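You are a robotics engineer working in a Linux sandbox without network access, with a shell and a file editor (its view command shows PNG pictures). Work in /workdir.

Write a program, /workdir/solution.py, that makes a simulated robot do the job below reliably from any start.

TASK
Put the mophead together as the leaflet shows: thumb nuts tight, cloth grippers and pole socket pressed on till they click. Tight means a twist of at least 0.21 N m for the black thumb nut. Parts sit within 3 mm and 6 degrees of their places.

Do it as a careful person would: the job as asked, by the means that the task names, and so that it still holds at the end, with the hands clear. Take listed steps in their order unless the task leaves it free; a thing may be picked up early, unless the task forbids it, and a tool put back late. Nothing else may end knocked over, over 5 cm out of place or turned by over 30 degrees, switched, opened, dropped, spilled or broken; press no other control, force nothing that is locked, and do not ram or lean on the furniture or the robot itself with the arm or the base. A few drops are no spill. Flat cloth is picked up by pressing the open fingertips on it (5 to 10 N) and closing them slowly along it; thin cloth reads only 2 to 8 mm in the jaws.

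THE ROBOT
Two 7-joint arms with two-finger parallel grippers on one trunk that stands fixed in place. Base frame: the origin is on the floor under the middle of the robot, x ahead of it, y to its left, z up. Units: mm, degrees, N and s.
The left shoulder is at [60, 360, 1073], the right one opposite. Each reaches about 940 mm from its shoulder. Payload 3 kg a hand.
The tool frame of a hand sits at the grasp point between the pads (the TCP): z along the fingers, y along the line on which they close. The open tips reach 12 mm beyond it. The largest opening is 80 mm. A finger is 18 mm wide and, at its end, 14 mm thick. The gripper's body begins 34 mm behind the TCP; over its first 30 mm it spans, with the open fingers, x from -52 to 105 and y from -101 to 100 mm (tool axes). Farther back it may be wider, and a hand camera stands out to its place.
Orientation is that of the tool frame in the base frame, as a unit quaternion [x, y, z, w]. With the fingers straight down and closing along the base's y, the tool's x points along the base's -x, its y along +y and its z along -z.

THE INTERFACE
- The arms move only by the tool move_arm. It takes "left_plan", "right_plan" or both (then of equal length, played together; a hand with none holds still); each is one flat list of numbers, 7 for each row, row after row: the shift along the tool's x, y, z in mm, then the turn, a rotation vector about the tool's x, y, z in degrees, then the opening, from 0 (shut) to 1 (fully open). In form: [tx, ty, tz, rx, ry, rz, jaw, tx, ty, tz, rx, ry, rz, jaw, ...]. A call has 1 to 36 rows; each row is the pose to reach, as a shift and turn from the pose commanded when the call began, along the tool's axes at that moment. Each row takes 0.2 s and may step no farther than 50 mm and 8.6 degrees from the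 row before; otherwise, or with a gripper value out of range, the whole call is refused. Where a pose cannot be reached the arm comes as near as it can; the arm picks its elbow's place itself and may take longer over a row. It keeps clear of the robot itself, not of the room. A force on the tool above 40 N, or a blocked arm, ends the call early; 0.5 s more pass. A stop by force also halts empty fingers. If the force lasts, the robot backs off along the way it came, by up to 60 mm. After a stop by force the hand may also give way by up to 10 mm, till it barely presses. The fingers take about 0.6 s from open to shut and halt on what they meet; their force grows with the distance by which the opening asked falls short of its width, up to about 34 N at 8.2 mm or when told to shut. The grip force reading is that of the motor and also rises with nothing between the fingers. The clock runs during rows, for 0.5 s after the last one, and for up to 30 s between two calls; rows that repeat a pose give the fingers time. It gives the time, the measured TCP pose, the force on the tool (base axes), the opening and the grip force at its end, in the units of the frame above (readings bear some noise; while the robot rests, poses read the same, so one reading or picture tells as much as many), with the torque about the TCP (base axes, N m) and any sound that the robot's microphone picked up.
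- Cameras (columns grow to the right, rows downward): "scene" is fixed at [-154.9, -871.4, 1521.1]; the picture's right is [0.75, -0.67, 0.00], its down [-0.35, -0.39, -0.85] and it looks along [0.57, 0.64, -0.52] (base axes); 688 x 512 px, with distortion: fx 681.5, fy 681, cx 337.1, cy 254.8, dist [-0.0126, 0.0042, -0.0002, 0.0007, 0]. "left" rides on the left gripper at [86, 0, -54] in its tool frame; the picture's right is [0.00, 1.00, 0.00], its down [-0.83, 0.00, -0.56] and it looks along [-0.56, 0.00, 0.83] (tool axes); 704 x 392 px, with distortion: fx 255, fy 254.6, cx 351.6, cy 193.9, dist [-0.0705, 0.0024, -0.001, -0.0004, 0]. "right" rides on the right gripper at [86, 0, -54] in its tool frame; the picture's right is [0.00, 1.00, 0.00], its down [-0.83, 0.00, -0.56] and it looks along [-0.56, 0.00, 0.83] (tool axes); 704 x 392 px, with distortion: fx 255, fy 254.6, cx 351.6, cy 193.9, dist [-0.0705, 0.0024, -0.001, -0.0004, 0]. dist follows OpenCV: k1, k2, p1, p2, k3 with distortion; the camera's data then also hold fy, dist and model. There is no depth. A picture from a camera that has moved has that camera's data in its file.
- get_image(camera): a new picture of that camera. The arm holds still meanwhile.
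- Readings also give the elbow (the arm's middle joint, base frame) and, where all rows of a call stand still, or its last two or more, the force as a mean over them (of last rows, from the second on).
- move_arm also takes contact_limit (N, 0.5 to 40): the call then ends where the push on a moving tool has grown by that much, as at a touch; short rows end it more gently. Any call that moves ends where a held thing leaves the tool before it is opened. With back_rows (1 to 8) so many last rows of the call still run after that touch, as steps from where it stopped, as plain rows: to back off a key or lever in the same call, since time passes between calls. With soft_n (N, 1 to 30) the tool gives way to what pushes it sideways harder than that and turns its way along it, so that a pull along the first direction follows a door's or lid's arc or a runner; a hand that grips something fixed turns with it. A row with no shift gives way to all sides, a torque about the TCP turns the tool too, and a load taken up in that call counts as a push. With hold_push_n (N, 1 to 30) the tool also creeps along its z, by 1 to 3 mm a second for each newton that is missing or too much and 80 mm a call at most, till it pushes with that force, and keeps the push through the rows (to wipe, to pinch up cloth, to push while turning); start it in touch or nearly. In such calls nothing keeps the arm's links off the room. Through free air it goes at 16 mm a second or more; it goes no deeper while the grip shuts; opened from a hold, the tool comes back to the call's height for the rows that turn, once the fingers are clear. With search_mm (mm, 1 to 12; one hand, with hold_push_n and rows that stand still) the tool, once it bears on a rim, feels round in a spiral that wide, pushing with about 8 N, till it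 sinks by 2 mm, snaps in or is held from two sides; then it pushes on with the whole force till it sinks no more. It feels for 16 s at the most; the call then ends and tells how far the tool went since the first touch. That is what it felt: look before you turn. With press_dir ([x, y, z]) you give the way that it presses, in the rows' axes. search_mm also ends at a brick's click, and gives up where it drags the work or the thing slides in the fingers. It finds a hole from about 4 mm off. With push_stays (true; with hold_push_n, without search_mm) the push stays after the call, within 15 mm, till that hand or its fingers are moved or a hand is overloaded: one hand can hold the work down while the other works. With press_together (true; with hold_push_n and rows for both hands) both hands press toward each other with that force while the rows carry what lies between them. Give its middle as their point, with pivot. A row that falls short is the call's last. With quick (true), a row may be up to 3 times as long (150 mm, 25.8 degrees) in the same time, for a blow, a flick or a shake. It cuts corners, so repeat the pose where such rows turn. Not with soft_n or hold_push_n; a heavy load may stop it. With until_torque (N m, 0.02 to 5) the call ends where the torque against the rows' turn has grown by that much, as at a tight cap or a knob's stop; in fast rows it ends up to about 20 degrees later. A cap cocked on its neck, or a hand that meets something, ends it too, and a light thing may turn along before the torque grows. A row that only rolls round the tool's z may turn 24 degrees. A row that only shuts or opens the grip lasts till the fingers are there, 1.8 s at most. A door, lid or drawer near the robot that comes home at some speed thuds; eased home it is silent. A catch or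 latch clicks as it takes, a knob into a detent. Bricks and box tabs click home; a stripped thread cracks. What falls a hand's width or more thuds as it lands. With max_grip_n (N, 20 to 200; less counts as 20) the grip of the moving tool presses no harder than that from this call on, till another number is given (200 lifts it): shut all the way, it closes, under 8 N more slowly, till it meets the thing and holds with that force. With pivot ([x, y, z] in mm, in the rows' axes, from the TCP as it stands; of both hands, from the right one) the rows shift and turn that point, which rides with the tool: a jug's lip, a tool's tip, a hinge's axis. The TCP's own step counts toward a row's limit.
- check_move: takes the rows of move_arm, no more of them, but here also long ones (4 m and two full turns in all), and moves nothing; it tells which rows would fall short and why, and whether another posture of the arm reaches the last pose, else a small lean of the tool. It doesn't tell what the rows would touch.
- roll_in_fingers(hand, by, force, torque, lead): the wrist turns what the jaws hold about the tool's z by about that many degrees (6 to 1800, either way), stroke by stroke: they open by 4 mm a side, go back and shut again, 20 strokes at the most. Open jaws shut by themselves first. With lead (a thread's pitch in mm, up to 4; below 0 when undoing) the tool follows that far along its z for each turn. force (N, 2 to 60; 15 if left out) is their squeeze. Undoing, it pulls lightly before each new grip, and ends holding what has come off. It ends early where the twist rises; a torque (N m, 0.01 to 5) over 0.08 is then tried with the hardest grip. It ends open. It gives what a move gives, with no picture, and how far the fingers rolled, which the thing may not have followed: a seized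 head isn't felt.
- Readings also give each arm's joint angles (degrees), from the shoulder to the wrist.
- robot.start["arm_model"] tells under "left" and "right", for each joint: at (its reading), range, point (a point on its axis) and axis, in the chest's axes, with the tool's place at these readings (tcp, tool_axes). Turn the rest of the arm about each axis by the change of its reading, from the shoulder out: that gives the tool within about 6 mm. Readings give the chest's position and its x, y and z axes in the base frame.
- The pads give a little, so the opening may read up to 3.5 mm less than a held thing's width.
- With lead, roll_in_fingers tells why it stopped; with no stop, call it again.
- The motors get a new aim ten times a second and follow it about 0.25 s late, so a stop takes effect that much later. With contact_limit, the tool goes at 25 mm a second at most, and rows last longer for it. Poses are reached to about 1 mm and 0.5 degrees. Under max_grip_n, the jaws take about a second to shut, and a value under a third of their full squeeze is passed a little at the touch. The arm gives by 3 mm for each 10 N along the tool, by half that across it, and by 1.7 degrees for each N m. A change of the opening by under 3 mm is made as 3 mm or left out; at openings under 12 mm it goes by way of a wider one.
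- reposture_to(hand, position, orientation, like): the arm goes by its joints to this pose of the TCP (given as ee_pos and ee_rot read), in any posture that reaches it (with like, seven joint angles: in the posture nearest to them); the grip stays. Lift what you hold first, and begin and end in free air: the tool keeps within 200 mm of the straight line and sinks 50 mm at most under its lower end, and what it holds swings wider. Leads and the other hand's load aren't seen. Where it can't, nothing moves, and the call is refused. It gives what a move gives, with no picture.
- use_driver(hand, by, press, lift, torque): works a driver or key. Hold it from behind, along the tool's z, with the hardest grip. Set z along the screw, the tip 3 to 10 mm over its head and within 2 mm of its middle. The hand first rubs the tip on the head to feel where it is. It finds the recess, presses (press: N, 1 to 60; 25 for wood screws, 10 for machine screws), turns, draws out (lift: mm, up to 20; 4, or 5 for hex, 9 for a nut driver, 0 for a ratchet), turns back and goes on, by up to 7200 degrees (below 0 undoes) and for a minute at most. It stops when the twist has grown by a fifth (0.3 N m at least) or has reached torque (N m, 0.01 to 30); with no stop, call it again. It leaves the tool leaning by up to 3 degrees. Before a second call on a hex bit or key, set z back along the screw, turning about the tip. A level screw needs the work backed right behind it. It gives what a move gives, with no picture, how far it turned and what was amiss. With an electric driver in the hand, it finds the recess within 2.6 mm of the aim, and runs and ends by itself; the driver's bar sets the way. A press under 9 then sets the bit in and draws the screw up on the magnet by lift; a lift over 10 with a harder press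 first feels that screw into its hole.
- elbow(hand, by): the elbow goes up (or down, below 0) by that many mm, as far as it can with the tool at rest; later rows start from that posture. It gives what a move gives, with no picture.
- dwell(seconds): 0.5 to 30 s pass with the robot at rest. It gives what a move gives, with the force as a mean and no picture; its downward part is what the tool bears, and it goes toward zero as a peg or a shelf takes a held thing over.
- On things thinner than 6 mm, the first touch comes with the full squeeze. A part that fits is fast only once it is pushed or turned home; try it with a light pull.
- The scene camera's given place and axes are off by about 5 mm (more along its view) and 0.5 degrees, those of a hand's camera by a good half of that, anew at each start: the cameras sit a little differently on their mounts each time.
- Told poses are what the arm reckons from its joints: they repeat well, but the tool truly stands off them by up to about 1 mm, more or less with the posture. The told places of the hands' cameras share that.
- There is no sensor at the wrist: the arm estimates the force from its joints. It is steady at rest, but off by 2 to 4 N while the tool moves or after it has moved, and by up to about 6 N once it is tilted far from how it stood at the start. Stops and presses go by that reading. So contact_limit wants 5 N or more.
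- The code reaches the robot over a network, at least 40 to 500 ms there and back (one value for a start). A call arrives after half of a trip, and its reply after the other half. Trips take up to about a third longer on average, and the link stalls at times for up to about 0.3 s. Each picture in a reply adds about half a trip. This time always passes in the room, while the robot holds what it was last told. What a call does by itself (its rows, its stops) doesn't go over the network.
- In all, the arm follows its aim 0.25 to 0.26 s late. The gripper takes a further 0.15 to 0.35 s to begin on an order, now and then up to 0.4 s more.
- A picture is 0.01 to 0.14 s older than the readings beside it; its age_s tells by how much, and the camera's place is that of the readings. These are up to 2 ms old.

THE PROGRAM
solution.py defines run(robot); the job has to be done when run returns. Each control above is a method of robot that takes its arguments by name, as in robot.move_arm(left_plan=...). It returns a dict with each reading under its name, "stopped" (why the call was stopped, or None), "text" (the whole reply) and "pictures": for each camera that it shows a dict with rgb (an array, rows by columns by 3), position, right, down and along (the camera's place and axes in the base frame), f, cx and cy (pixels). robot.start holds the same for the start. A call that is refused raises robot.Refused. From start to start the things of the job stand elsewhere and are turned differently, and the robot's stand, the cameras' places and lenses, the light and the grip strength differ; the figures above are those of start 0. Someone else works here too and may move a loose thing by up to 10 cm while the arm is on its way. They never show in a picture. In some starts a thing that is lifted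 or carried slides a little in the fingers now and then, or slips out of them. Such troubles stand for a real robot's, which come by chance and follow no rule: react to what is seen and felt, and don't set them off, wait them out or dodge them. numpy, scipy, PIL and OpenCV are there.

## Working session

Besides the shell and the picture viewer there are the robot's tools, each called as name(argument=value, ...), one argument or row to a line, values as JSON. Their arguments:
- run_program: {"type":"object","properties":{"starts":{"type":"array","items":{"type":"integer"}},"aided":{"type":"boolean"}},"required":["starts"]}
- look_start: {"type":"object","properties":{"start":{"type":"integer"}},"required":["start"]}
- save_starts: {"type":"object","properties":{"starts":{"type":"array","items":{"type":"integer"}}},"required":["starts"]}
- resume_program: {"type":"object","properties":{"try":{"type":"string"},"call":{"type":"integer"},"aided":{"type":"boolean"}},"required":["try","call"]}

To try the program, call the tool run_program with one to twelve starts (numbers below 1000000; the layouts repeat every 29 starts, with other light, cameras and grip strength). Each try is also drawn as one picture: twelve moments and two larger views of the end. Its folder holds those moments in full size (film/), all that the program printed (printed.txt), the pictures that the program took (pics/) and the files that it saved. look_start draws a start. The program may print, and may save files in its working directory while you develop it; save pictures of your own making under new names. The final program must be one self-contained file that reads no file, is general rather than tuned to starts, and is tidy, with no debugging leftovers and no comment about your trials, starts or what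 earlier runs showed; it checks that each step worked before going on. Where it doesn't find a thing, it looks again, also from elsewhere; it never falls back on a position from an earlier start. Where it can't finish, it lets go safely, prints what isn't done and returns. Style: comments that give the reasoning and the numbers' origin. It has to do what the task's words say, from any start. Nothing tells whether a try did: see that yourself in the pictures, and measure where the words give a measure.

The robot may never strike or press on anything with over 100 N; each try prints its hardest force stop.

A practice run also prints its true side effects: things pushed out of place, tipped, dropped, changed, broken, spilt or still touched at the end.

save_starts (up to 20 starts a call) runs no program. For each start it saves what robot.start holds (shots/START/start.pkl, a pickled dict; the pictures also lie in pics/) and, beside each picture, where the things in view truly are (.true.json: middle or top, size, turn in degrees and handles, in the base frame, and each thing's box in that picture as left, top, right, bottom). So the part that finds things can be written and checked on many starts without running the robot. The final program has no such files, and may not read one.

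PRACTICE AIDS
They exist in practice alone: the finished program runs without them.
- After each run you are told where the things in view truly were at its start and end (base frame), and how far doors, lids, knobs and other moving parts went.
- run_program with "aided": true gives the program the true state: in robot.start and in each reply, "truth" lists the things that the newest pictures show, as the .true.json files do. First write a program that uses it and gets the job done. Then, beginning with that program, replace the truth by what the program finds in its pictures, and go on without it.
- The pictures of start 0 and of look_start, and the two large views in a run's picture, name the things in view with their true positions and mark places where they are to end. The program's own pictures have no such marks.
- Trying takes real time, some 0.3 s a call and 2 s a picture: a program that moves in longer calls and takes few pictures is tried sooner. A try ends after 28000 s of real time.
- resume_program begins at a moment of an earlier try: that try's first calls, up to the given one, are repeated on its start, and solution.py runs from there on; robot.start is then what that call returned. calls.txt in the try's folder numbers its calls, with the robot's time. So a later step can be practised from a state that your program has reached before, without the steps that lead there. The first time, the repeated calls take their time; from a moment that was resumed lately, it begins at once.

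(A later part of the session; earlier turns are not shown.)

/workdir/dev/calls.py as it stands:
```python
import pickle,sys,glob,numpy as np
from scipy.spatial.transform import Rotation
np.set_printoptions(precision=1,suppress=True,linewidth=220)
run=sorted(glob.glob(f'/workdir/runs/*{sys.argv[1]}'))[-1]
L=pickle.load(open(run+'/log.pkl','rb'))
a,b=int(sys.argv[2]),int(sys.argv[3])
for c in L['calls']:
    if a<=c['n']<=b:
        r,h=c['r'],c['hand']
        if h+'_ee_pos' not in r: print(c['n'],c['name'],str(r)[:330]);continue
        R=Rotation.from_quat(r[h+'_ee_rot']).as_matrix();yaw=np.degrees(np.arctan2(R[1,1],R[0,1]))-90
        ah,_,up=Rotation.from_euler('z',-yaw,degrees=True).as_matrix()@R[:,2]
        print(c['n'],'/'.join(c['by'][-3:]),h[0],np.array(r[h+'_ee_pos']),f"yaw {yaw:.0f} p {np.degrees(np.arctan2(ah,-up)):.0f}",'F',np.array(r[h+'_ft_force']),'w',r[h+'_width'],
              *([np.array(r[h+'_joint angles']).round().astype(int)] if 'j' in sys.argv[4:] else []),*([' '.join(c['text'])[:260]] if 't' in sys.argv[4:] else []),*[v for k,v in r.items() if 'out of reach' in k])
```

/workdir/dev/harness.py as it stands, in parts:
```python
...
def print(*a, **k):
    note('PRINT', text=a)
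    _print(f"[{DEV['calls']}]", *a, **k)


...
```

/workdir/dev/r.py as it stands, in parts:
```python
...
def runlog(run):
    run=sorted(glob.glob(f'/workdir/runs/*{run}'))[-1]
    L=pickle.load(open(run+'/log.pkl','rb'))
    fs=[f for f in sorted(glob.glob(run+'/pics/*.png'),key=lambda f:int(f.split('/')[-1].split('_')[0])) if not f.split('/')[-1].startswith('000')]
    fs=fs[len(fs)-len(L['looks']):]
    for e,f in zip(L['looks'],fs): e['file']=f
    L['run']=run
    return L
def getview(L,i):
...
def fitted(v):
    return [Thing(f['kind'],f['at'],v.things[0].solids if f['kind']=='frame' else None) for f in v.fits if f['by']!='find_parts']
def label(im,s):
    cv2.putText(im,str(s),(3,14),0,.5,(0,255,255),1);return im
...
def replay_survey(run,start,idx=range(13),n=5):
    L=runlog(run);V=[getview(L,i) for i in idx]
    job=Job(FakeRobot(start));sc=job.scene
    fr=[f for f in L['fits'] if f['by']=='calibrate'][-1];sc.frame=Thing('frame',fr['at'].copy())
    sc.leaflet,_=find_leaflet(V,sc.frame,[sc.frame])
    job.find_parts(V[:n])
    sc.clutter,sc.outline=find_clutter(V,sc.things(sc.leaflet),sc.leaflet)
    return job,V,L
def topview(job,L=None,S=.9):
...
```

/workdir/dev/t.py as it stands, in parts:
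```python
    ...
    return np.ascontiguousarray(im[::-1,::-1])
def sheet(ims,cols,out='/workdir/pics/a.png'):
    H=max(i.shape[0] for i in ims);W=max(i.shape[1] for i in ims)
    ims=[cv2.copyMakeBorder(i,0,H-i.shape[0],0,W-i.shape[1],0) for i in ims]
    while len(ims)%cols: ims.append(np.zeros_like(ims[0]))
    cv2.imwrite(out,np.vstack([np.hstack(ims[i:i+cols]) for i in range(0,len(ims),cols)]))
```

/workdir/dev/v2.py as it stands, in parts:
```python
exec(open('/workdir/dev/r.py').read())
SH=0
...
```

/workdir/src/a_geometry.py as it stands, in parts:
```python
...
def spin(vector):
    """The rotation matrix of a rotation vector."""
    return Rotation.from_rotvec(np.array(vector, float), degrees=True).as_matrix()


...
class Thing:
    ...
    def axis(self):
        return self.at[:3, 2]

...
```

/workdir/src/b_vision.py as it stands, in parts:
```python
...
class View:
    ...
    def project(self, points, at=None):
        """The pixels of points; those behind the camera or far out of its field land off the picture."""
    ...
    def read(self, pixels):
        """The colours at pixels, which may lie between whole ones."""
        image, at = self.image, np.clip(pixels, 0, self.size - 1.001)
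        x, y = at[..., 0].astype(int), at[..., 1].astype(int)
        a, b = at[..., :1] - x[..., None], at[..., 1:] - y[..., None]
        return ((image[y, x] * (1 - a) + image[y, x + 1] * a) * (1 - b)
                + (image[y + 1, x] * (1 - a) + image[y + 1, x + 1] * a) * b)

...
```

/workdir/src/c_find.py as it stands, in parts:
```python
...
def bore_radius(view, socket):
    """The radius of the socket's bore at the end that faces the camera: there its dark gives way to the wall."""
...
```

run_program(
  starts=[2,4],
  aided=true,
)

```text
start 2: the program ran to its end; ended at 445 s after 211 calls; force stops 0; side effects: none; picture: runs/022_start2/film.png
truly, at the start (base frame, mm): mop frame middle [524.0, 119.0, 764.0], turned -93.0 degrees; swivel post middle [527.0, 361.0, 768.0], turned 91.0 degrees; keeper plate middle [410.0, 102.0, 756.0], turned -96.0 degrees; yellow marker ring middle [364.0, -59.0, 746.0], turned -105.0 degrees; pole socket middle [333.0, 36.0, 754.0], turned -101.0 degrees; black thumb nut middle [399.0, 269.0, 746.0], turned -119.0 degrees; black thumb nut middle [330.0, -112.0, 746.0], turned 120.0 degrees; cloth gripper middle [343.0, 197.0, 748.0], turned 39.0 degrees; cloth gripper middle [648.0, 243.0, 748.0], turned -67.0 degrees; cloth gripper middle [578.0, 350.0, 748.0], turned 28.0 degrees; cloth gripper middle [510.0, -75.0, 748.0], turned 133.0 degrees; mophead leaflet middle [802.0, 82.0, 873.0], turned -91.0 degrees; new filter middle [600.0, 440.0, 770.0], turned -90.0 degrees; vacuum motor unit middle [680.0, 550.0, 808.0], turned -90.0 degrees; scrap tray middle [710.0, 405.0, 755.0], turned -90.0 degrees; crevice nozzle middle [830.0, 370.0, 762.0], turned -90.0 degrees
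truly, at the end (base frame, mm): mop frame middle [524.0, 120.0, 764.0], turned -93.0 degrees; swivel post middle [527.0, 361.0, 768.0], turned 91.0 degrees; keeper plate middle [410.0, 102.0, 756.0], turned -96.0 degrees; yellow marker ring middle [364.0, -59.0, 746.0], turned -105.0 degrees; pole socket middle [333.0, 36.0, 754.0], turned -101.0 degrees; black thumb nut middle [399.0, 269.0, 746.0], turned -119.0 degrees; black thumb nut middle [330.0, -112.0, 746.0], turned 120.0 degrees; cloth gripper middle [492.0, 18.0, 756.0], turned -24.0 degrees; cloth gripper middle [556.0, 221.0, 756.0], turned -161.0 degrees; cloth gripper middle [578.0, 350.0, 748.0], turned 28.0 degrees; cloth gripper middle [544.0, 15.0, 756.0], turned 145.0 degrees; new filter middle [600.0, 440.0, 770.0], turned -90.0 degrees; vacuum motor unit middle [680.0, 550.0, 808.0], turned -90.0 degrees; dosing cup middle [605.0, 745.0, 768.0], turned -90.0 degrees; scrap tray middle [710.0, 405.0, 755.0], turned -90.0 degrees
[139] Looking again: no hand can get at the cloth gripper.
[153] Looking again: no hand can get at the cloth gripper.
[167] Looking again: no hand can get at the cloth gripper.
[181] Looking again: no hand can get at the cloth gripper.
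[195] Looking again: no hand can get at the cloth gripper.
[209] Looking again: no hand can get at the cloth gripper.
[211] Not done: cloth gripper, post, plate, nut, nut, ring, socket
END calls 211 time 445.1 cpu 100 looks 66

start 4: the program ran to its end; ended at 1599 s after 874 calls; force stops 0; side effects: none; picture: runs/022_start4/film.png
truly, at the start (base frame, mm): mop frame middle [558.0, 35.0, 764.0], turned 97.0 degrees; swivel post middle [331.0, 240.0, 768.0], turned 94.0 degrees; keeper plate middle [400.0, 38.0, 756.0], turned -88.0 degrees; yellow marker ring middle [409.0, -97.0, 746.0], turned 11.0 degrees; pole socket middle [573.0, -158.0, 754.0], turned -79.0 degrees; black thumb nut middle [430.0, 256.0, 746.0], turned 126.0 degrees; black thumb nut middle [337.0, -91.0, 746.0], turned -9.0 degrees; cloth gripper middle [430.0, 356.0, 748.0], turned 26.0 degrees; cloth gripper middle [629.0, 230.0, 748.0], turned -143.0 degrees; cloth gripper middle [529.0, 214.0, 748.0], turned 120.0 degrees; cloth gripper middle [328.0, -1.0, 748.0], turned -124.0 degrees; new filter middle [600.0, 390.0, 770.0], turned -90.0 degrees; mophead leaflet middle [778.0, 30.0, 873.0], turned -90.0 degrees; wooden rest middle [400.0, 38.0, 746.0], turned -88.0 degrees; scrap tray middle [710.0, 355.0, 755.0], turned -90.0 degrees; vacuum motor unit middle [680.0, 500.0, 808.0], turned -90.0 degrees
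truly, at the end (base frame, mm): mop frame middle [561.0, 31.0, 764.0], turned 93.0 degrees; swivel post middle [561.0, 31.0, 783.0], turned 93.0 degrees; keeper plate middle [561.0, 31.0, 773.0], turned -87.0 degrees; yellow marker ring middle [561.0, 31.0, 783.0], turned 17.0 degrees; pole socket middle [561.0, 31.0, 832.0], turned -41.0 degrees; black thumb nut middle [558.0, 79.0, 783.0], turned 102.0 degrees; black thumb nut middle [563.0, -17.0, 783.0], turned -47.0 degrees; cloth gripper middle [529.0, 132.0, 756.0], turned -23.0 degrees; cloth gripper middle [581.0, 135.0, 756.0], turned 160.0 degrees; cloth gripper middle [541.0, -73.0, 756.0], turned 138.0 degrees; cloth gripper middle [592.0, -70.0, 756.0], turned -166.0 degrees; new filter middle [600.0, 390.0, 770.0], turned -90.0 degrees; vacuum motor unit middle [680.0, 500.0, 808.0], turned -90.0 degrees; clogged filter middle [750.0, 590.0, 770.0], turned -90.0 degrees
[171] Looking again: the jaws closed to 0.0 mm where the cloth gripper was.
[754] Looking again: the fingers found nothing to press on.
[778] Looking again: the fingers found nothing to press on.
[800] Looking again: the fingers found nothing to press on.
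[824] Looking again: the fingers found nothing to press on.
[848] Looking again: the fingers found nothing to press on.
[872] Looking again: the fingers found nothing to press on.
[874] Not done: socket
END calls 874 time 1599.3 cpu 78 looks 133
```

```bash
cd /workdir; grep -v "follow_frame\|find_parts" runs/022_start4/notes.txt | cut -c1-210 | sed -n '1,200p' | awk 'NR>0' | tail -n 130 | head -100
```

```text
[30 t=59] calibrate kind=frame look=13 share=0.93 n=3059 at=[558.2  34.8 740. ] moved=[0.7 0.1 0. ] err=[ 0.2 -0.2  0. ]
[31 t=59] PLAN kind=cloth gripper tilt=0.00 hand=right grasp=[328.2  -1.4 760.   90.    0. ] width=29 next=[597.  -64.1 768.   52.2   0. ] clearance=15.49
[33 t=78] locate kind=cloth gripper look=14 share=0.96 n=71 at=[328.5  -1.3 748. ] moved=[0.3 0.1 0. ] err=[ 0.5 -0.3  0. ]
[43 t=91] follow_load kind=cloth gripper look=15 share=0.70 n=46 at=[597.9 -64.  793.4] moved=[0.8 0.9 0. ] err=[ 0.9  1.  -0.6]
[49 t=98] follow_load kind=cloth gripper look=16 share=0.45 n=52 at=[596.7 -63.5 766.2] moved=[0.4 0.2 0. ] err=[ 1.7  0.5 -0.8]
[53 t=102] follow_load kind=cloth gripper look=17 share=0.42 n=52 at=[596.  -63.6 767.1] moved=[-0.1  0.   0. ] err=[ 2.   1.4 -0.9]
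[57 t=106] follow_load kind=cloth gripper look=18 share=0.54 n=53 at=[596.8 -63.2 766. ] moved=[ 0.1 -0.1  0. ] err=[ 1.8  0.8 -1. ]
[61 t=113] touch by=['mount', 'put', 'lower'] hand=right z=757.28 force=[1.7, -1.6, 2.4] stopped=True w=28.30 went=[]
[65 t=117] inspect kind=cloth gripper look=19 share=0.95 n=102 at=[595.7 -64.2 757.6] moved=[-0.2 -0.2  0.1] err=[ 0.7 -0.2  0.6]
[70 t=124] touch by=['press_home', 'touch_down', 'lower'] hand=right z=777.80 force=[1.9, 1.0, 2.6] stopped=True w=0.00 went=[]
[71 t=128] sound heard=['heard: snap'] by=['_run_module_as_main', 'mount', 'press_home', 'push']
[71 t=128] touch by=['mount', 'press_home', 'push'] hand=right z=776.40 force=[-7.6, -5.0, 28.4] stopped=False w=0.00 went=[]
[74 t=131] inspect kind=cloth gripper look=21 share=0.91 n=100 at=[595.8 -64.  756.2] moved=[-0.1 -0.2  0.2] err=[-0.2  0.   0.2]
[76 t=136] PLAN kind=cloth gripper tilt=0.00 hand=left grasp=[529.1 214.2 760.  -60.    0. ] width=29 next=[ 544.4  -70.1  768.  -127.9    0. ] clearance=18.81
[78 t=140] locate kind=cloth gripper look=22 share=0.96 n=71 at=[529.1 214.5 748. ] moved=[0.  0.4 0. ] err=[0.1 0.5 0. ]
[90 t=156] follow_load kind=cloth gripper look=23 share=0.71 n=51 at=[545.5 -70.2 794.1] moved=[ 0.6 -0.4  0. ] err=[ 0.5 -0.2  0.1]
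[96 t=163] follow_load kind=cloth gripper look=24 share=0.63 n=57 at=[544.2 -71.  767.3] moved=[-0.3 -0.4  0. ] err=[ 0.2 -0.   0.3]
[100 t=167] follow_load kind=cloth gripper look=25 share=0.63 n=57 at=[543.6 -70.1 768. ] moved=[-0.1 -0.1  0. ] err=[-0.4 -0.1  0. ]
[104 t=171] follow_load kind=cloth gripper look=26 share=0.54 n=57 at=[544.  -71.  766.8] moved=[0.1 0.1 0. ] err=[ 0.  -0.  -0.2]
[108 t=177] touch by=['mount', 'put', 'lower'] hand=left z=757.40 force=[-0.7, -0.6, 0.6] stopped=True w=28.30 went=[]
[112 t=182] inspect kind=cloth gripper look=27 share=0.97 n=105 at=[543.8 -70.1 757.4] moved=[-0.3  0.1 -0.1] err=[-0.2  0.9  0.4]
[119 t=191] touch by=['press_home', 'touch_down', 'lower'] hand=left z=777.90 force=[0.0, 0.2, 0.6] stopped=True w=0.00 went=[]
[120 t=195] sound heard=['heard: snap'] by=['_run_module_as_main', 'mount', 'press_home', 'push']
[120 t=195] touch by=['mount', 'press_home', 'push'] hand=left z=776.40 force=[-7.3, 5.3, 24.4] stopped=False w=0.00 went=[]
[123 t=198] inspect kind=cloth gripper look=29 share=0.97 n=104 at=[543.8 -70.2 756.3] moved=[-0.3  0.1  0.3] err=[-0.2  0.8  0.3]
[124 t=198] PLAN kind=cloth gripper tilt=0.00 hand=left grasp=[629.  230.3 760.  -15.    0. ] width=29 next=[571.  140.5 768.  -68.1   0. ] clearance=20.50
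[126 t=202] locate kind=cloth gripper look=30 share=1.00 n=70 at=[628.3 230.3 748. ] moved=[-0.7  0.   0. ] err=[-0.7  0.3  0. ]
[136 t=215] follow_load kind=cloth gripper look=31 share=0.69 n=57 at=[571.5 139.9 793.4] moved=[ 0.5 -1.   0. ] err=[ 0.5 -0.1  0.4]
[142 t=222] follow_load kind=cloth gripper look=32 share=0.71 n=68 at=[571.3 140.1 766.7] moved=[-0.2  0.2  0. ] err=[ 0.3  0.1 -0.3]
[146 t=226] follow_load kind=cloth gripper look=33 share=0.71 n=68 at=[570.9 140.  767.2] moved=[-0.1 -0.   0. ] err=[-0.1  0.   0.2]
[147 t=229] touch by=['mount', 'put', 'lower'] hand=left z=757.30 force=[-0.5, -0.5, 0.6] stopped=True w=28.60 went=[]
[151 t=233] inspect kind=cloth gripper look=34 share=0.96 n=104 at=[570.8 140.4 757.5] moved=[-0.   0.3 -0. ] err=[-0.2  0.4  0.5]
[158 t=242] touch by=['press_home', 'touch_down', 'lower'] hand=left z=777.90 force=[0.9, 0.8, 1.1] stopped=True w=0.00 went=[]
[159 t=245] sound heard=['heard: snap'] by=['_run_module_as_main', 'mount', 'press_home', 'push']
[159 t=245] touch by=['mount', 'press_home', 'push'] hand=left z=776.80 force=[-0.1, 0.5, 1.8] stopped=True w=0.00 went=[]
[162 t=248] inspect kind=cloth gripper look=36 share=0.98 n=104 at=[570.6 140.7 756. ] moved=[-0.2  0.3  0. ] err=[-0.4  0.7  0. ]
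[163 t=248] PLAN kind=cloth gripper tilt=0.00 hand=left grasp=[430.4 355.7 760.  -45.    0. ] width=29 next=[519.2 134.1 768.  -38.    0. ] clearance=30.00
[165 t=252] locate kind=cloth gripper look=37 share=0.97 n=70 at=[430.2 356.4 748. ] moved=[-0.2  0.7  0. ] err=[0.2 0.4 0. ]
[171 t=260] PRINT text=('Looking again: the jaws closed to 0.0 mm where the cloth gripper was.',)
[187 t=308] PLAN kind=cloth gripper tilt=0.00 hand=left grasp=[521.9 396.5 760.    0.    0. ] width=29 next=[518.6 133.7 768.  -37.9   0. ] clearance=11.06
[189 t=311] locate kind=cloth gripper look=44 share=1.00 n=67 at=[521.6 396.9 748. ] moved=[-0.4  0.4  0. ] err=[-0.4 -0.1  0. ]
[199 t=324] follow_load kind=cloth gripper look=45 share=0.75 n=55 at=[517.9 132.1 791.9] moved=[ 0.1 -0.5  0. ] err=[-0.1  0.1 -0.1]
[205 t=330] follow_load kind=cloth gripper look=46 share=0.72 n=65 at=[519.5 133.8 767.4] moved=[ 0.3 -0.2  0. ] err=[ 0.5 -0.2  0.4]
[209 t=335] follow_load kind=cloth gripper look=47 share=0.68 n=66 at=[519.  133.4 766.3] moved=[0. 0. 0.] err=[-0.   0.4  0.3]
[213 t=339] follow_load kind=cloth gripper look=48 share=0.71 n=65 at=[519.8 133.9 767.1] moved=[0. 0. 0.] err=[-0.2 -0.1  0.1]
[214 t=341] touch by=['mount', 'put', 'lower'] hand=left z=761.80 force=[0.9, 0.2, 0.4] stopped=True w=28.30 went=[]
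[215 t=359] touch by=['mount', 'put', 'bear_down'] hand=left z=757.30 force=[-6.2, 3.7, 9.2] stopped=False w=28.30 went=['touch: [3.2, 2.7, 0.0]']
[220 t=365] inspect kind=cloth gripper look=49 share=0.97 n=108 at=[522.6 136.9 757.6] moved=[-0.3  0.2  0.1] err=[-0.4  0.9  0.6]
[225 t=372] touch by=['press_home', 'touch_down', 'lower'] hand=left z=777.80 force=[-1.2, 0.2, 0.5] stopped=True w=0.00 went=[]
[226 t=376] sound heard=['heard: snap'] by=['_run_module_as_main', 'mount', 'press_home', 'push']
[226 t=376] touch by=['mount', 'press_home', 'push'] hand=left z=776.50 force=[-0.4, 2.1, 1.5] stopped=True w=0.00 went=[]
[229 t=379] inspect kind=cloth gripper look=51 share=0.97 n=104 at=[522.8 136.9 756.2] moved=[-0.3  0.2  0.2] err=[-0.2  0.9  0.2]
[231 t=383] PLAN kind=post tilt=0.00 hand=right grasp=[330.6 239.9 788.  108.5   0. ] width=18 next=[560.8  37.3 803.  111.6   0. ] clearance=30.00
[233 t=388] locate kind=post look=52 share=0.94 n=116 at=[331.1 240.4 768. ] moved=[0.5 0.5 0. ] err=[0.1 0.4 0. ]
[245 t=403] follow_load kind=post look=53 share=0.85 n=131 at=[561.6  38.2 827.4] moved=[-0.1  1.5  0. ] err=[ 0.6  1.2 -0.6]
[249 t=408] follow_load kind=post look=54 share=0.84 n=128 at=[561.2  37.4 800.7] moved=[-0.2  0.2  0. ] err=[ 0.2  1.4 -0.3]
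[250 t=410] touch by=['mount', 'put', 'lower'] hand=right z=796.20 force=[1.0, -1.0, 0.1] stopped=True w=17.70 went=[]
[251 t=414] stopped why=stopped in row 3 (right hand): it sank and bears again, or is held from two sides; the commanded pose is now the measured one by=['_run_module_as_main', 'mount', 'put', 'bear_down']
[251 t=414] touch by=['mount', 'put', 'bear_down'] hand=right z=782.90 force=[0.1, -1.0, 1.1] stopped=True w=17.70 went=['uch: [0.7, 0.4, -13.1]']
[255 t=418] inspect kind=post look=55 share=0.79 n=77 at=[561.9  36.4 784.2] moved=[0.1 0.  1.2] err=[-0.1 -0.6  1.2]
[257 t=424] PLAN kind=plate tilt=0.00 hand=left grasp=[399.9  37.8 765.8 -87.4   0. ] width=42 next=[561.9  36.4 782.8 -83.3   0. ] clearance=14.50
[259 t=428] locate kind=plate look=56 share=0.97 n=293 at=[400.1  37.9 756. ] moved=[0.2 0.1 0. ] err=[ 0.1 -0.1  0. ]
[267 t=438] follow_load kind=plate look=57 share=0.58 n=407 at=[561.4  36.2 845.4] moved=[-0.1  0.3  0. ] err=[0.4 0.2 0.4]
[273 t=445] follow_load kind=plate look=58 share=0.73 n=408 at=[561.7  36.2 818.9] moved=[-0.   0.1  0. ] err=[ 0.7  0.2 -0.1]
[274 t=450] touch by=['mount', 'put', 'lower'] hand=left z=773.00 force=[-0.3, 0.1, 1.4] stopped=True w=40.80 went=[]
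[278 t=454] inspect kind=plate look=59 share=0.93 n=256 at=[561.8  36.5 773.8] moved=[0.3 0.2 0.8] err=[-0.2  0.5  0.8]
[280 t=459] PLAN kind=nut tilt=0.00 hand=right grasp=[337.6 -91.1 754.   90.    0. ] width=28 next=[567.1 -11.3 791.   51.7   0. ] clearance=21.25
[282 t=463] locate kind=nut look=60 share=1.00 n=114 at=[337.6 -90.4 746. ] moved=[0.1 0.7 0. ] err=[0.6 0.6 0. ]
[292 t=477] follow_load kind=nut look=61 share=0.95 n=120 at=[568.4 -11.5 823.4] moved=[0.3 0.6 0. ] err=[0.4 0.5 0.4]
[298 t=484] follow_load kind=nut look=62 share=0.98 n=118 at=[567.7 -11.6 797.3] moved=[0.  0.1 0. ] err=[ 0.7  1.4 -0.7]
[302 t=488] follow_load kind=nut look=63 share=0.99 n=117 at=[567.7 -10.7 798.3] moved=[0. 0. 0.] err=[0.7 0.3 0.3]
[303 t=490] touch by=['mount', 'put', 'lower'] hand=right z=789.10 force=[0.7, -0.6, 2.1] stopped=True w=26.50 went=[]
[307 t=494] inspect kind=nut look=64 share=1.00 n=132 at=[567.4 -11.7 788.9] moved=[-0.1 -0.  -0.1] err=[ 0.4  0.3 -0.1]
[315 t=510] touch by=['hold_frame', 'touch_down', 'lower'] hand=left z=769.40 force=[-0.3, 0.2, 1.1] stopped=True w=0.00 went=[]
[316 t=512] touch by=['tighten', 'hold_frame', 'bear_down'] hand=left z=769.30 force=[-4.7, 0.9, 15.0] stopped=False w=0.00 went=[]
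[452 t=797] torque swept=0.68 of=120.00 nut=-46.00
[460 t=806] torque swept=1.67 of=120.00 nut=-45.00
[468 t=820] inspect kind=nut look=69 share=1.00 n=127 at=[566.7 -12.6 783. ] moved=[ 0. -0. -0.] err=[ 0.7 -0.6 -0. ]
[471 t=826] PLAN kind=nut tilt=0.00 hand=left grasp=[430. 256. 754. -60.   0.] width=28 next=[556.3  82.9 791.  -83.8   0. ] clearance=30.00
[473 t=829] locate kind=nut look=70 share=1.00 n=117 at=[430.1 256.2 746. ] moved=[0.1 0.2 0. ] err=[0.1 0.2 0. ]
[481 t=839] follow_load kind=nut look=71 share=1.00 n=119 at=[556.2  83.4 824.5] moved=[-0.4  0.8  0. ] err=[0.2 0.4 0.5]
[487 t=846] follow_load kind=nut look=72 share=1.00 n=113 at=[556.1  83.3 797.8] moved=[ 0.  -0.1  0. ] err=[ 0.1  0.3 -0.2]
[491 t=850] follow_load kind=nut look=73 share=0.99 n=114 at=[556.9  83.4 797.7] moved=[-0.  0.  0.] err=[-0.1  0.4  0.7]
[495 t=854] follow_load kind=nut look=74 share=1.00 n=113 at=[556.3  82.8 797.7] moved=[ 0. -0.  0.] err=[0.3 0.8 0.7]
[499 t=860] touch by=['mount', 'put', 'lower'] hand=left z=792.40 force=[-0.9, -0.1, 1.2] stopped=True w=26.80 went=[]
[500 t=878] touch by=['mount', 'put', 'bear_down'] hand=left z=788.90 force=[4.3, 2.5, 8.8] stopped=False w=26.80 went=['ch: [-0.9, -4.0, -0.1]']
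[505 t=884] inspect kind=nut look=75 share=1.00 n=134 at=[555.3  78.5 788.8] moved=[-0.   0.1 -0.2] err=[ 0.3  0.5 -0.2]
[514 t=900] touch by=['hold_frame', 'touch_down', 'lower'] hand=right z=769.20 force=[2.0, -1.3, 1.0] stopped=True w=0.00 went=[]
[515 t=902] touch by=['tighten', 'hold_frame', 'bear_down'] hand=right z=769.20 force=[-3.2, -2.7, 14.2] stopped=False w=0.00 went=[]
[653 t=1186] torque swept=6.63 of=120.00 nut=105.00
[661 t=1196] torque swept=1.71 of=120.00 nut=106.00
[669 t=1210] inspect kind=nut look=80 share=1.00 n=132 at=[554.2  78.7 782.9] moved=[-0.   0.1 -0.1] err=[ 0.2 -0.3 -0.1]
[670 t=1210] PLAN kind=ring tilt=0.00 hand=left grasp=[ 409.3  -97.1  754.  -105.     0. ] width=30 next=[560.2  31.  791.  -97.8   0. ] clearance=24.30
[675 t=1217] locate kind=ring look=81 share=0.97 n=130 at=[409.3 -96.7 746. ] moved=[-0.   0.4  0. ] err=[0.3 0.3 0. ]
[685 t=1230] follow_load kind=ring look=82 share=0.52 n=152 at=[560.2  31.8 846.6] moved=[-0. -0.  0.] err=[ 0.2  0.8 -0.4]
[691 t=1237] follow_load kind=ring look=83 share=0.61 n=152 at=[559.8  30.9 821.1] moved=[0.  0.2 0. ] err=[-0.2  0.9  0.1]
[692 t=1239] touch by=['mount', 'put', 'lower'] hand=left z=813.90 force=[-0.8, 1.1, 0.8] stopped=True w=28.90 went=[]
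[693 t=1259] touch by=['mount', 'put', 'bear_down'] hand=left z=782.60 force=[-7.4, -0.3, 9.5] stopped=False w=28.90 went=['ouch: [1.5, 2.2, -0.2]']
[698 t=1264] inspect kind=ring look=84 share=1.00 n=87 at=[561.2  31.7 781.5] moved=[ 0.4  0.2 -1.5] err=[ 0.2 -0.3 -1.5]
[700 t=1267] locate kind=socket look=85 share=0.83 n=173 at=[ 573.5 -158.3  754. ] moved=[-0.1  0.6  0. ] err=[ 0.5 -0.3  0. ]
```

```bash
cd /workdir && python dev/calls.py 022_start2 133 142 t | cut -c1-400; grep -n "\[139 \|\[153 " runs/022_start2/notes.txt | cut -c1-200
```

```text
133 press_home/touch_down/settle l [556.4 221.2 787.7] yaw -60 p -0 F [-2.2  0.5 -3.3] w 0.0 
134 press_home/touch_down/settle l [556.2 221.3 786.9] yaw -60 p 0 F [-1.7  0.2 -2. ] w 0.0 
135 press_home/touch_down/lower l [556.8 221.3 778.3] yaw -60 p 0 F [-2.5 -1.2 -2.4] w 0.0 stopped in row 6 (left hand): the force on the tool changed by as much as was asked; the commanded pose now lies on the row's line, as far along as the tool got
136 mount/press_home/push l [556.3 221.2 776.9] yaw -60 p 0 F [-10.7  -0.2  26.8] w 0.0 heard: snap
137 press_home/withdraw/go l [556.4 221.6 829.9] yaw -60 p 0 F [ 0.3 -0.7 -2.2] w 0.0 
138 inspect/travel/go l [556.  221.6 818.3] yaw -60 p -0 F [1.1 0.4 0. ] w 0.0 
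139 get_image {'stopped': None, 'taken': ''}
140 clear_hands/withdraw/go l [556.  221.5 868.2] yaw -60 p 0 F [-0.7  1.6  0.3] w 0.0 
141 clear_hands/travel/go l [ 399.   519.  1040.6] yaw 0 p 0 F [ 0.1 -2.2 -1.1] w 0.0 
142 survey/travel/go l [439.2 220.6 966.7] yaw -0 p -34 F [ 1.3 -1.  -1.5] w 0.0 
64:[139 t=213] follow_frame kind=frame look=35 share=0.89 n=584 at=[524.8 120.1 740. ] moved=[-0.1 -0.1  0. ] err=[0.8 0.1 0. ]
65:[139 t=213] inspect kind=cloth gripper look=35 share=0.97 n=103 at=[556.3 221.7 755.9] moved=[-0.2  0.3 -0.1] err=[ 0.3  0.7 -0.1]
66:[139 t=213] PRINT text=('Looking again: no hand can get at the cloth gripper.',)
67:[153 t=242] find_parts kind=post look=41 share=0.95 n=267 at=[527.1 361.3 768. ] moved=[-0.1 -0.2  0. ] err=[0.1 0.3 0. ]
68:[153 t=242] find_parts kind=plate look=41 share=0.96 n=377 at=[410.7 101.5 756. ] moved=[ 1.  -0.7  0. ] err=[ 0.7 -0.5  0. ]
69:[153 t=242] find_parts kind=socket look=41 share=0.84 n=162 at=[332.9  35.8 754. ] moved=[-0.6  0.1  0. ] err=[-0.1 -0.2  0. ]
70:[153 t=242] find_parts kind=cloth gripper look=41 share=0.95 n=141 at=[578.2 350.5 748. ] moved=[-0.3  0.4  0. ] err=[0.2 0.5 0. ]
71:[153 t=242] find_parts kind=ring look=41 share=0.94 n=139 at=[363.9 -59.  746. ] moved=[ 0.5 -0.2  0. ] err=[-0.1 -0.   0. ]
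72:[153 t=242] find_parts kind=nut look=41 share=1.00 n=68 at=[399.4 269.2 746. ] moved=[0.  0.1 0. ] err=[0.4 0.2 0. ]
73:[153 t=242] find_parts kind=nut look=41 share=0.97 n=75 at=[ 330.3 -112.3  746. ] moved=[-0.5  0.1  0. ] err=[ 0.3 -0.3  0. ]
74:[153 t=242] PRINT text=('Looking again: no hand can get at the cloth gripper.',)
```

```bash
cd /workdir && grep -v "follow_frame\|find_parts" runs/022_start4/notes.txt | cut -c1-210 | awk -F'[[ ]' '$2>=698 && $2<=780'; python dev/calls.py 022_start4 700 756 | cut -c1-150; cat > dev/v3.py <<'E'
exec(open('/workdir/dev/r.py').read())
job,V,L=replay_survey('022_start2',2,idx=range(36,42),n=6)
cv2.imwrite('pics/a.png',topview(job,L))
E
python dev/v3.py
```

```text
[698 t=1264] inspect kind=ring look=84 share=1.00 n=87 at=[561.2  31.7 781.5] moved=[ 0.4  0.2 -1.5] err=[ 0.2 -0.3 -1.5]
[700 t=1267] locate kind=socket look=85 share=0.83 n=173 at=[ 573.5 -158.3  754. ] moved=[-0.1  0.6  0. ] err=[ 0.5 -0.3  0. ]
[700 t=1267] bore r=9.15
[702 t=1271] PLAN kind=socket tilt=90.00 hand=right grasp=[ 578.1 -183.1  759.5  -79.6  -40. ] width=28 next=45 clearance=3.59
[704 t=1275] locate kind=socket look=86 share=0.97 n=124 at=[ 574.2 -159.2  754. ] moved=[ 0.7 -0.9  0. ] err=[ 1.2 -1.2  0. ]
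[718 t=1299] touch by=['fetch', 'set_down', 'lower'] hand=right z=777.01 force=[0.8, -0.4, 2.3] stopped=True w=27.00 went=[]
[722 t=1304] locate kind=socket look=87 share=0.96 n=215 at=[439.4 -98.3 775. ] moved=[ 1.  -0.5  0. ] err=[ 0.4 -0.3  0. ]
[722 t=1304] bore r=10.55
[724 t=1309] PLAN kind=socket tilt=0.00 hand=left grasp=[ 439.4  -98.3  802.  -115.5    0. ] width=28 next=[ 560.7   31.5  852.  -101.7   -0. ] clearance=30.00
[726 t=1314] locate kind=socket look=88 share=0.97 n=191 at=[439.2 -97.9 775. ] moved=[-0.3  0.4  0. ] err=[0.2 0.1 0. ]
[736 t=1328] follow_load kind=socket look=89 share=0.86 n=221 at=[560.4  31.6 876.6] moved=[-0.1  0.2  0. ] err=[ 0.4  0.6 -0.4]
[742 t=1335] follow_load kind=socket look=90 share=0.84 n=221 at=[561.2  31.6 850.2] moved=[-0.1  0.   0. ] err=[0.2 0.6 0.2]
[743 t=1338] touch by=['mount', 'put', 'lower'] hand=left z=836.13 force=[-0.9, 1.0, -1.3] stopped=True w=27.00 went=[]
[747 t=1342] inspect kind=socket look=91 share=0.96 n=203 at=[560.9  31.5 835.4] moved=[ 0.3  0.3 -0.6] err=[-0.1  0.5 -0.6]
[754 t=1351] touch by=['press_home', 'touch_down', 'lower'] hand=left z=879.70 force=[-0.8, 0.5, 5.8] stopped=False w=0.00 went=[]
[754 t=1351] PRINT text=('Looking again: the fingers found nothing to press on.',)
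[771 t=1391] inspect kind=socket look=99 share=0.89 n=207 at=[560.8  31.2 832.5] moved=[ 0.1  0.2 -3.5] err=[-0.2  0.2  0.5]
[778 t=1401] touch by=['press_home', 'touch_down', 'lower'] hand=left z=879.40 force=[-0.7, 1.7, 5.7] stopped=False w=0.00 went=[]
[778 t=1401] PRINT text=('Looking again: the fingers found nothing to press on.',)
700 get_image {'stopped': None, 'taken': ''}
701 work_with/travel/go l [ 400.6  520.1 1040.1] yaw -0 p 0 F [-0.4  0.   0.4] w 49.9
702 check_move {'stopped': None, 'every row is in reach': ''}
703 take/travel/go r [ 576.6 -182.1  831.8] yaw -80 p -40 F [ 3.  -1.  -0.3] w 40.0
704 get_image {'stopped': None, 'taken': ''}
705 fetch/take/go r [ 577.5 -182.9  789.9] yaw -79 p -40 F [ 3.5  0.5 -1.5] w 40.0
706 mount/fetch/take r [ 577.8 -182.6  761.7] yaw -79 p -40 F [ 2.9 -1.5 -0.8] w 40.0
707 fetch/take/settle r [ 578.3 -184.6  759.3] yaw -79 p -40 F [ 2.5 -0.3 -0.5] w 40.0
708 fetch/take/settle r [ 578.8 -183.9  759.6] yaw -79 p -40 F [ 2.7 -0.9 -0.3] w 40.0
709 fetch/take/settle r [ 578.9 -184.   759.7] yaw -80 p -40 F [ 2.6 -1.2 -0.5] w 40.0
710 fetch/take/grip r [ 578.9 -184.   759.7] yaw -80 p -40 F [ 2.6 -1.2 -0.5] w 27.0
711 fetch/take/go r [ 578.9 -184.   821.8] yaw -80 p -40 F [ 3.2 -2.8  0. ] w 27.0
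712 check_move {'stopped': None, 'right hand would fall short': 'row 4, 5 (row 4: joint 7 at its end (1 is at the shoulder); short by 13.0 mm and 97.0
713 check_move {'stopped': None, 'every row is in reach': ''}
714 set_down/travel/go r [ 578.7 -184.3  841.6] yaw -80 p -40 F [ 2.4  0.1 -1.5] w 27.0
715 set_down/travel/go r [ 509.2 -141.3  847.1] yaw -0 p 3 F [1.1 0.1 0.1] w 27.0
716 set_down/travel/go r [438.8 -99.4 853.2] yaw 79 p 45 F [ 4.1  0.3 -0.1] w 27.0
717 fetch/set_down/go r [438.5 -99.1 821.9] yaw 79 p 45 F [3.6 0.7 1.3] w 27.0
718 fetch/set_down/lower r [438.  -98.5 802.6] yaw 79 p 45 F [ 0.8 -0.4  2.3] w 27.0
719 set_down/let_go/grip r [438.  -98.6 802.6] yaw 79 p 45 F [ 1.  -0.3  1.5] w 38.2
720 set_down/withdraw/go r [438.1 -99.3 852.2] yaw 79 p 45 F [ 0.2 -0.4 -0.8] w 38.2
721 read_socket/travel/go r [438.4 -98.1 845.1] yaw 90 p 0 F [ 1.5 -0.6  1. ] w 50.2
722 get_image {'stopped': None, 'taken': ''}
723 work_with/travel/go r [ 399.8 -520.1 1040.1] yaw 0 p 0 F [ 0.5 -1.5  1. ] w 50.2
724 check_move {'stopped': None, 'every row is in reach': ''}
725 take/travel/go l [437.8 -98.5 874.3] yaw -116 p 0 F [-0.6  1.6 -0.4] w 39.8
726 get_image {'stopped': None, 'taken': ''}
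727 fetch/take/go l [437.4 -96.9 832.1] yaw -116 p 0 F [-0.3  2.2 -0.5] w 39.8
728 mount/fetch/take l [437.5 -97.5 803.7] yaw -116 p 0 F [0.  0.8 0.1] w 39.8
729 fetch/take/settle l [439.5 -97.5 801.6] yaw -116 p 0 F [-1.3  1.   1. ] w 39.8
730 fetch/take/settle l [438.9 -98.1 802.6] yaw -116 p -0 F [-1.   2.2 -0.2] w 39.8
731 fetch/take/settle l [439.5 -97.7 801.6] yaw -116 p 0 F [0.2 0.7 0.7] w 39.8
732 fetch/take/grip l [439.4 -97.7 801.5] yaw -116 p 0 F [0.2 0.6 0.7] w 27.0
733 fetch/take/go l [439.2 -98.1 864.1] yaw -115 p 0 F [-1.   0.6 -1.6] w 27.0
734 check_move {'stopped': None, 'every row is in reach': ''}
735 put/travel/go l [560.2  31.9 903. ] yaw -57 p 0 F [-1.3  1.7  0.2] w 27.0
736 get_image {'stopped': None, 'taken': ''}
737 mount/put/go l [560.1  31.7 903. ] yaw -57 p 0 F [-1.3  1.7  0.2] w 27.0
738 mount/put/go l [559.9  32.4 876.7] yaw -57 p 0 F [-0.2  0.4  0.2] w 27.0
739 mount/put/settle l [560.2  31.6 876.6] yaw -57 p 0 F [-0.4  1.5  0.5] w 27.0
740 mount/put/settle l [561.1  31.7 876.5] yaw -57 p 0 F [-0.6  1.5 -0.1] w 27.0
741 mount/put/settle l [561.   31.9 876.4] yaw -57 p 1 F [-0.7  1.2  0. ] w 27.0
742 get_image {'stopped': None, 'taken': ''}
743 mount/put/lower l [560.3  31.8 862.6] yaw -57 p 1 F [-0.9  1.  -1.3] w 27.0
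744 put/let_go/grip l [560.6  31.7 863.8] yaw -57 p 1 F [0.9 0.8 0.9] w 38.0
745 put/withdraw/go l [560.6  32.1 914. ] yaw -57 p 1 F [-0.9  1.9  0. ] w 38.0
746 inspect/travel/go l [560.7  31.7 916.3] yaw -60 p -0 F [-1.2  0.5 -0.4] w 38.0
747 get_image {'stopped': None, 'taken': ''}
748 touch_down/travel/go l [561.  31. 929.] yaw -60 p -0 F [-0.9  2.2 -0.6] w 0.0
749 get_image {'stopped': None, 'taken': ''}
750 press_home/touch_down/go l [560.4  30.8 894.5] yaw -60 p -0 F [-1.   1.9  0.6] w 0.0
751 press_home/touch_down/settle l [560.4  30.7 893.5] yaw -60 p -0 F [-0.9  1.2  0.7] w 0.0
752 press_home/touch_down/settle l [560.8  31.9 893.3] yaw -60 p 0 F [-0.4  0.4  0.2] w 0.0
753 press_home/touch_down/settle l [560.1  30.8 892.9] yaw -60 p -0 F [0.6 0.9 1.1] w 0.0
754 press_home/touch_down/lower l [560.6  30.5 879.7] yaw -60 p 0 F [-0.8  0.5  5.8] w 0.0
755 clear_hands/withdraw/go l [560.3  30.3 926.7] yaw -60 p 0 F [0.5 0.6 0.4] w 0.0
756 clear_hands/travel/go l [ 401.   519.4 1042.3] yaw 0 p 0 F [-0.6 -0.1 -0.6] w 0.0
```

View /workdir/pics/a.png

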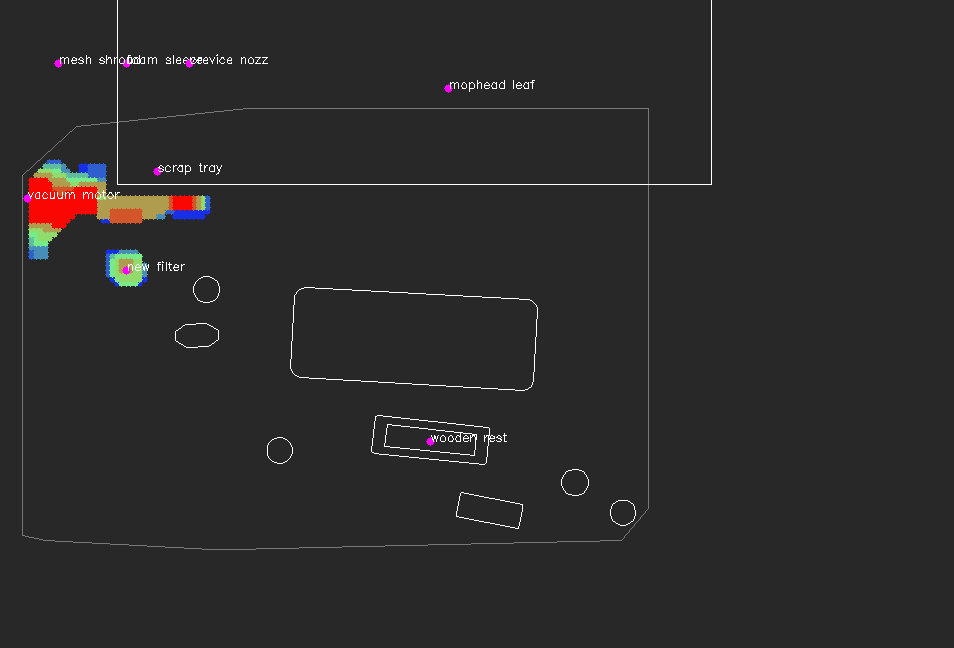

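```bash
cd /workdir && cat > dev/v4.py <<'E'
exec(open('/workdir/dev/r.py').read())
ims=[]
for a in sys.argv[1:]:
    run,i=a.split(':');L=runlog(run);v=getview(L,int(i));s=[t for t in fitted(v) if t.kind=='socket'][0]
    to_eye=v.eye-s.middle;end=s.middle+35*s.axis*np.sign(s.axis@to_eye)
    c=v.project(end).astype(int);im=cv2.imread(v.e['file'])[max(c[1]-50,0):c[1]+50,c[0]-50:c[0]+50]
    im=cv2.resize(np.clip(im*1.8,0,255).astype(np.uint8),None,fx=5,fy=5,interpolation=cv2.INTER_CUBIC)[::-1,::-1].copy()
    ims.append(label(im,a+' %.2f'%bore_radius(v,s)))
    across=np.cross(s.axis,to_eye);across/=np.linalg.norm(across);radii=np.arange(7,15,.5)
    for ang in (0,45,90,135,180,225,270,315):
        print(ang,(100*v.read(v.project(end+radii[:,None]*(spin(s.axis*ang)@across))).sum(1)).round().astype(int))
sheet(ims,3)
E
python dev/v4.py 022_start4:85 022_start4:87 022_start4:91
```

```text
0 [53 53 56 59 63 68 70 72 73 73 70 65 60 55 53 54]
45 [60 64 68 72 75 75 74 72 68 65 61 57 53 50 46 43]
90 [60 66 74 80 84 84 79 72 63 55 49 46 45 44 44 43]
135 [48 50 53 57 60 62 64 64 64 64 62 61 59 58 59 60]
180 [37 37 38 40 43 48 53 57 61 62 62 61 61 64 69 73]
225 [ 39  38  37  37  38  44  53  63  71  78  82  89  99 115 133 148]
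270 [ 46  46  45  46  49  57  66  77  85  92  97 103 109 119 129 140]
315 [47 48 49 51 54 61 70 78 83 86 89 90 93 97 99 99]
0 [ 34  37  38  40  42  50  65  88 109 123 127 125 115 103  96  93]
45 [ 35  36  38  42  47  59  73  88 100 108 113 111 109 108 107 104]
90 [ 36  35  35  35  39  49  61  74  84  92  98 102 104 106 108 107]
135 [ 36  38  40  41  45  52  60  70  81  93 101 104 105 106 106 103]
180 [ 30  31  32  36  40  44  55  73  94 113 123 121 114 108 108 107]
225 [ 13  12  11  13  15  17  22  41  71  99 115 119 118 117 116 115]
270 [ 10  11  11  11  10  11  20  39  66  91 108 116 116 114 110 105]
315 [ 20  19  21  23  25  30  39  59  87 115 132 135 127 116 107  99]
0 [ 53  53  52  53  54  58  68  86 105 119 127 128 124 122 123 121]
45 [ 61  61  61  61  63  67  78  92 109 123 132 135 134 132 136 142]
90 [ 63  64  64  65  67  73  83  97 112 124 134 136 134 129 121 113]
135 [ 66  68  69  70  74  82  95 112 128 140 145 143 136 126 116 108]
180 [ 61  62  63  63  65  70  78  93 112 125 130 128 117 106 102 100]
225 [ 20  20  21  23  26  31  42  59  83 106 121 127 126 121 114 109]
270 [ 10  10   9   9   9  12  21  39  66  89 104 113 118 122 122 120]
315 [ 26  25  25  25  26  30  41  60  87 111 128 136 140 138 132 125]
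```

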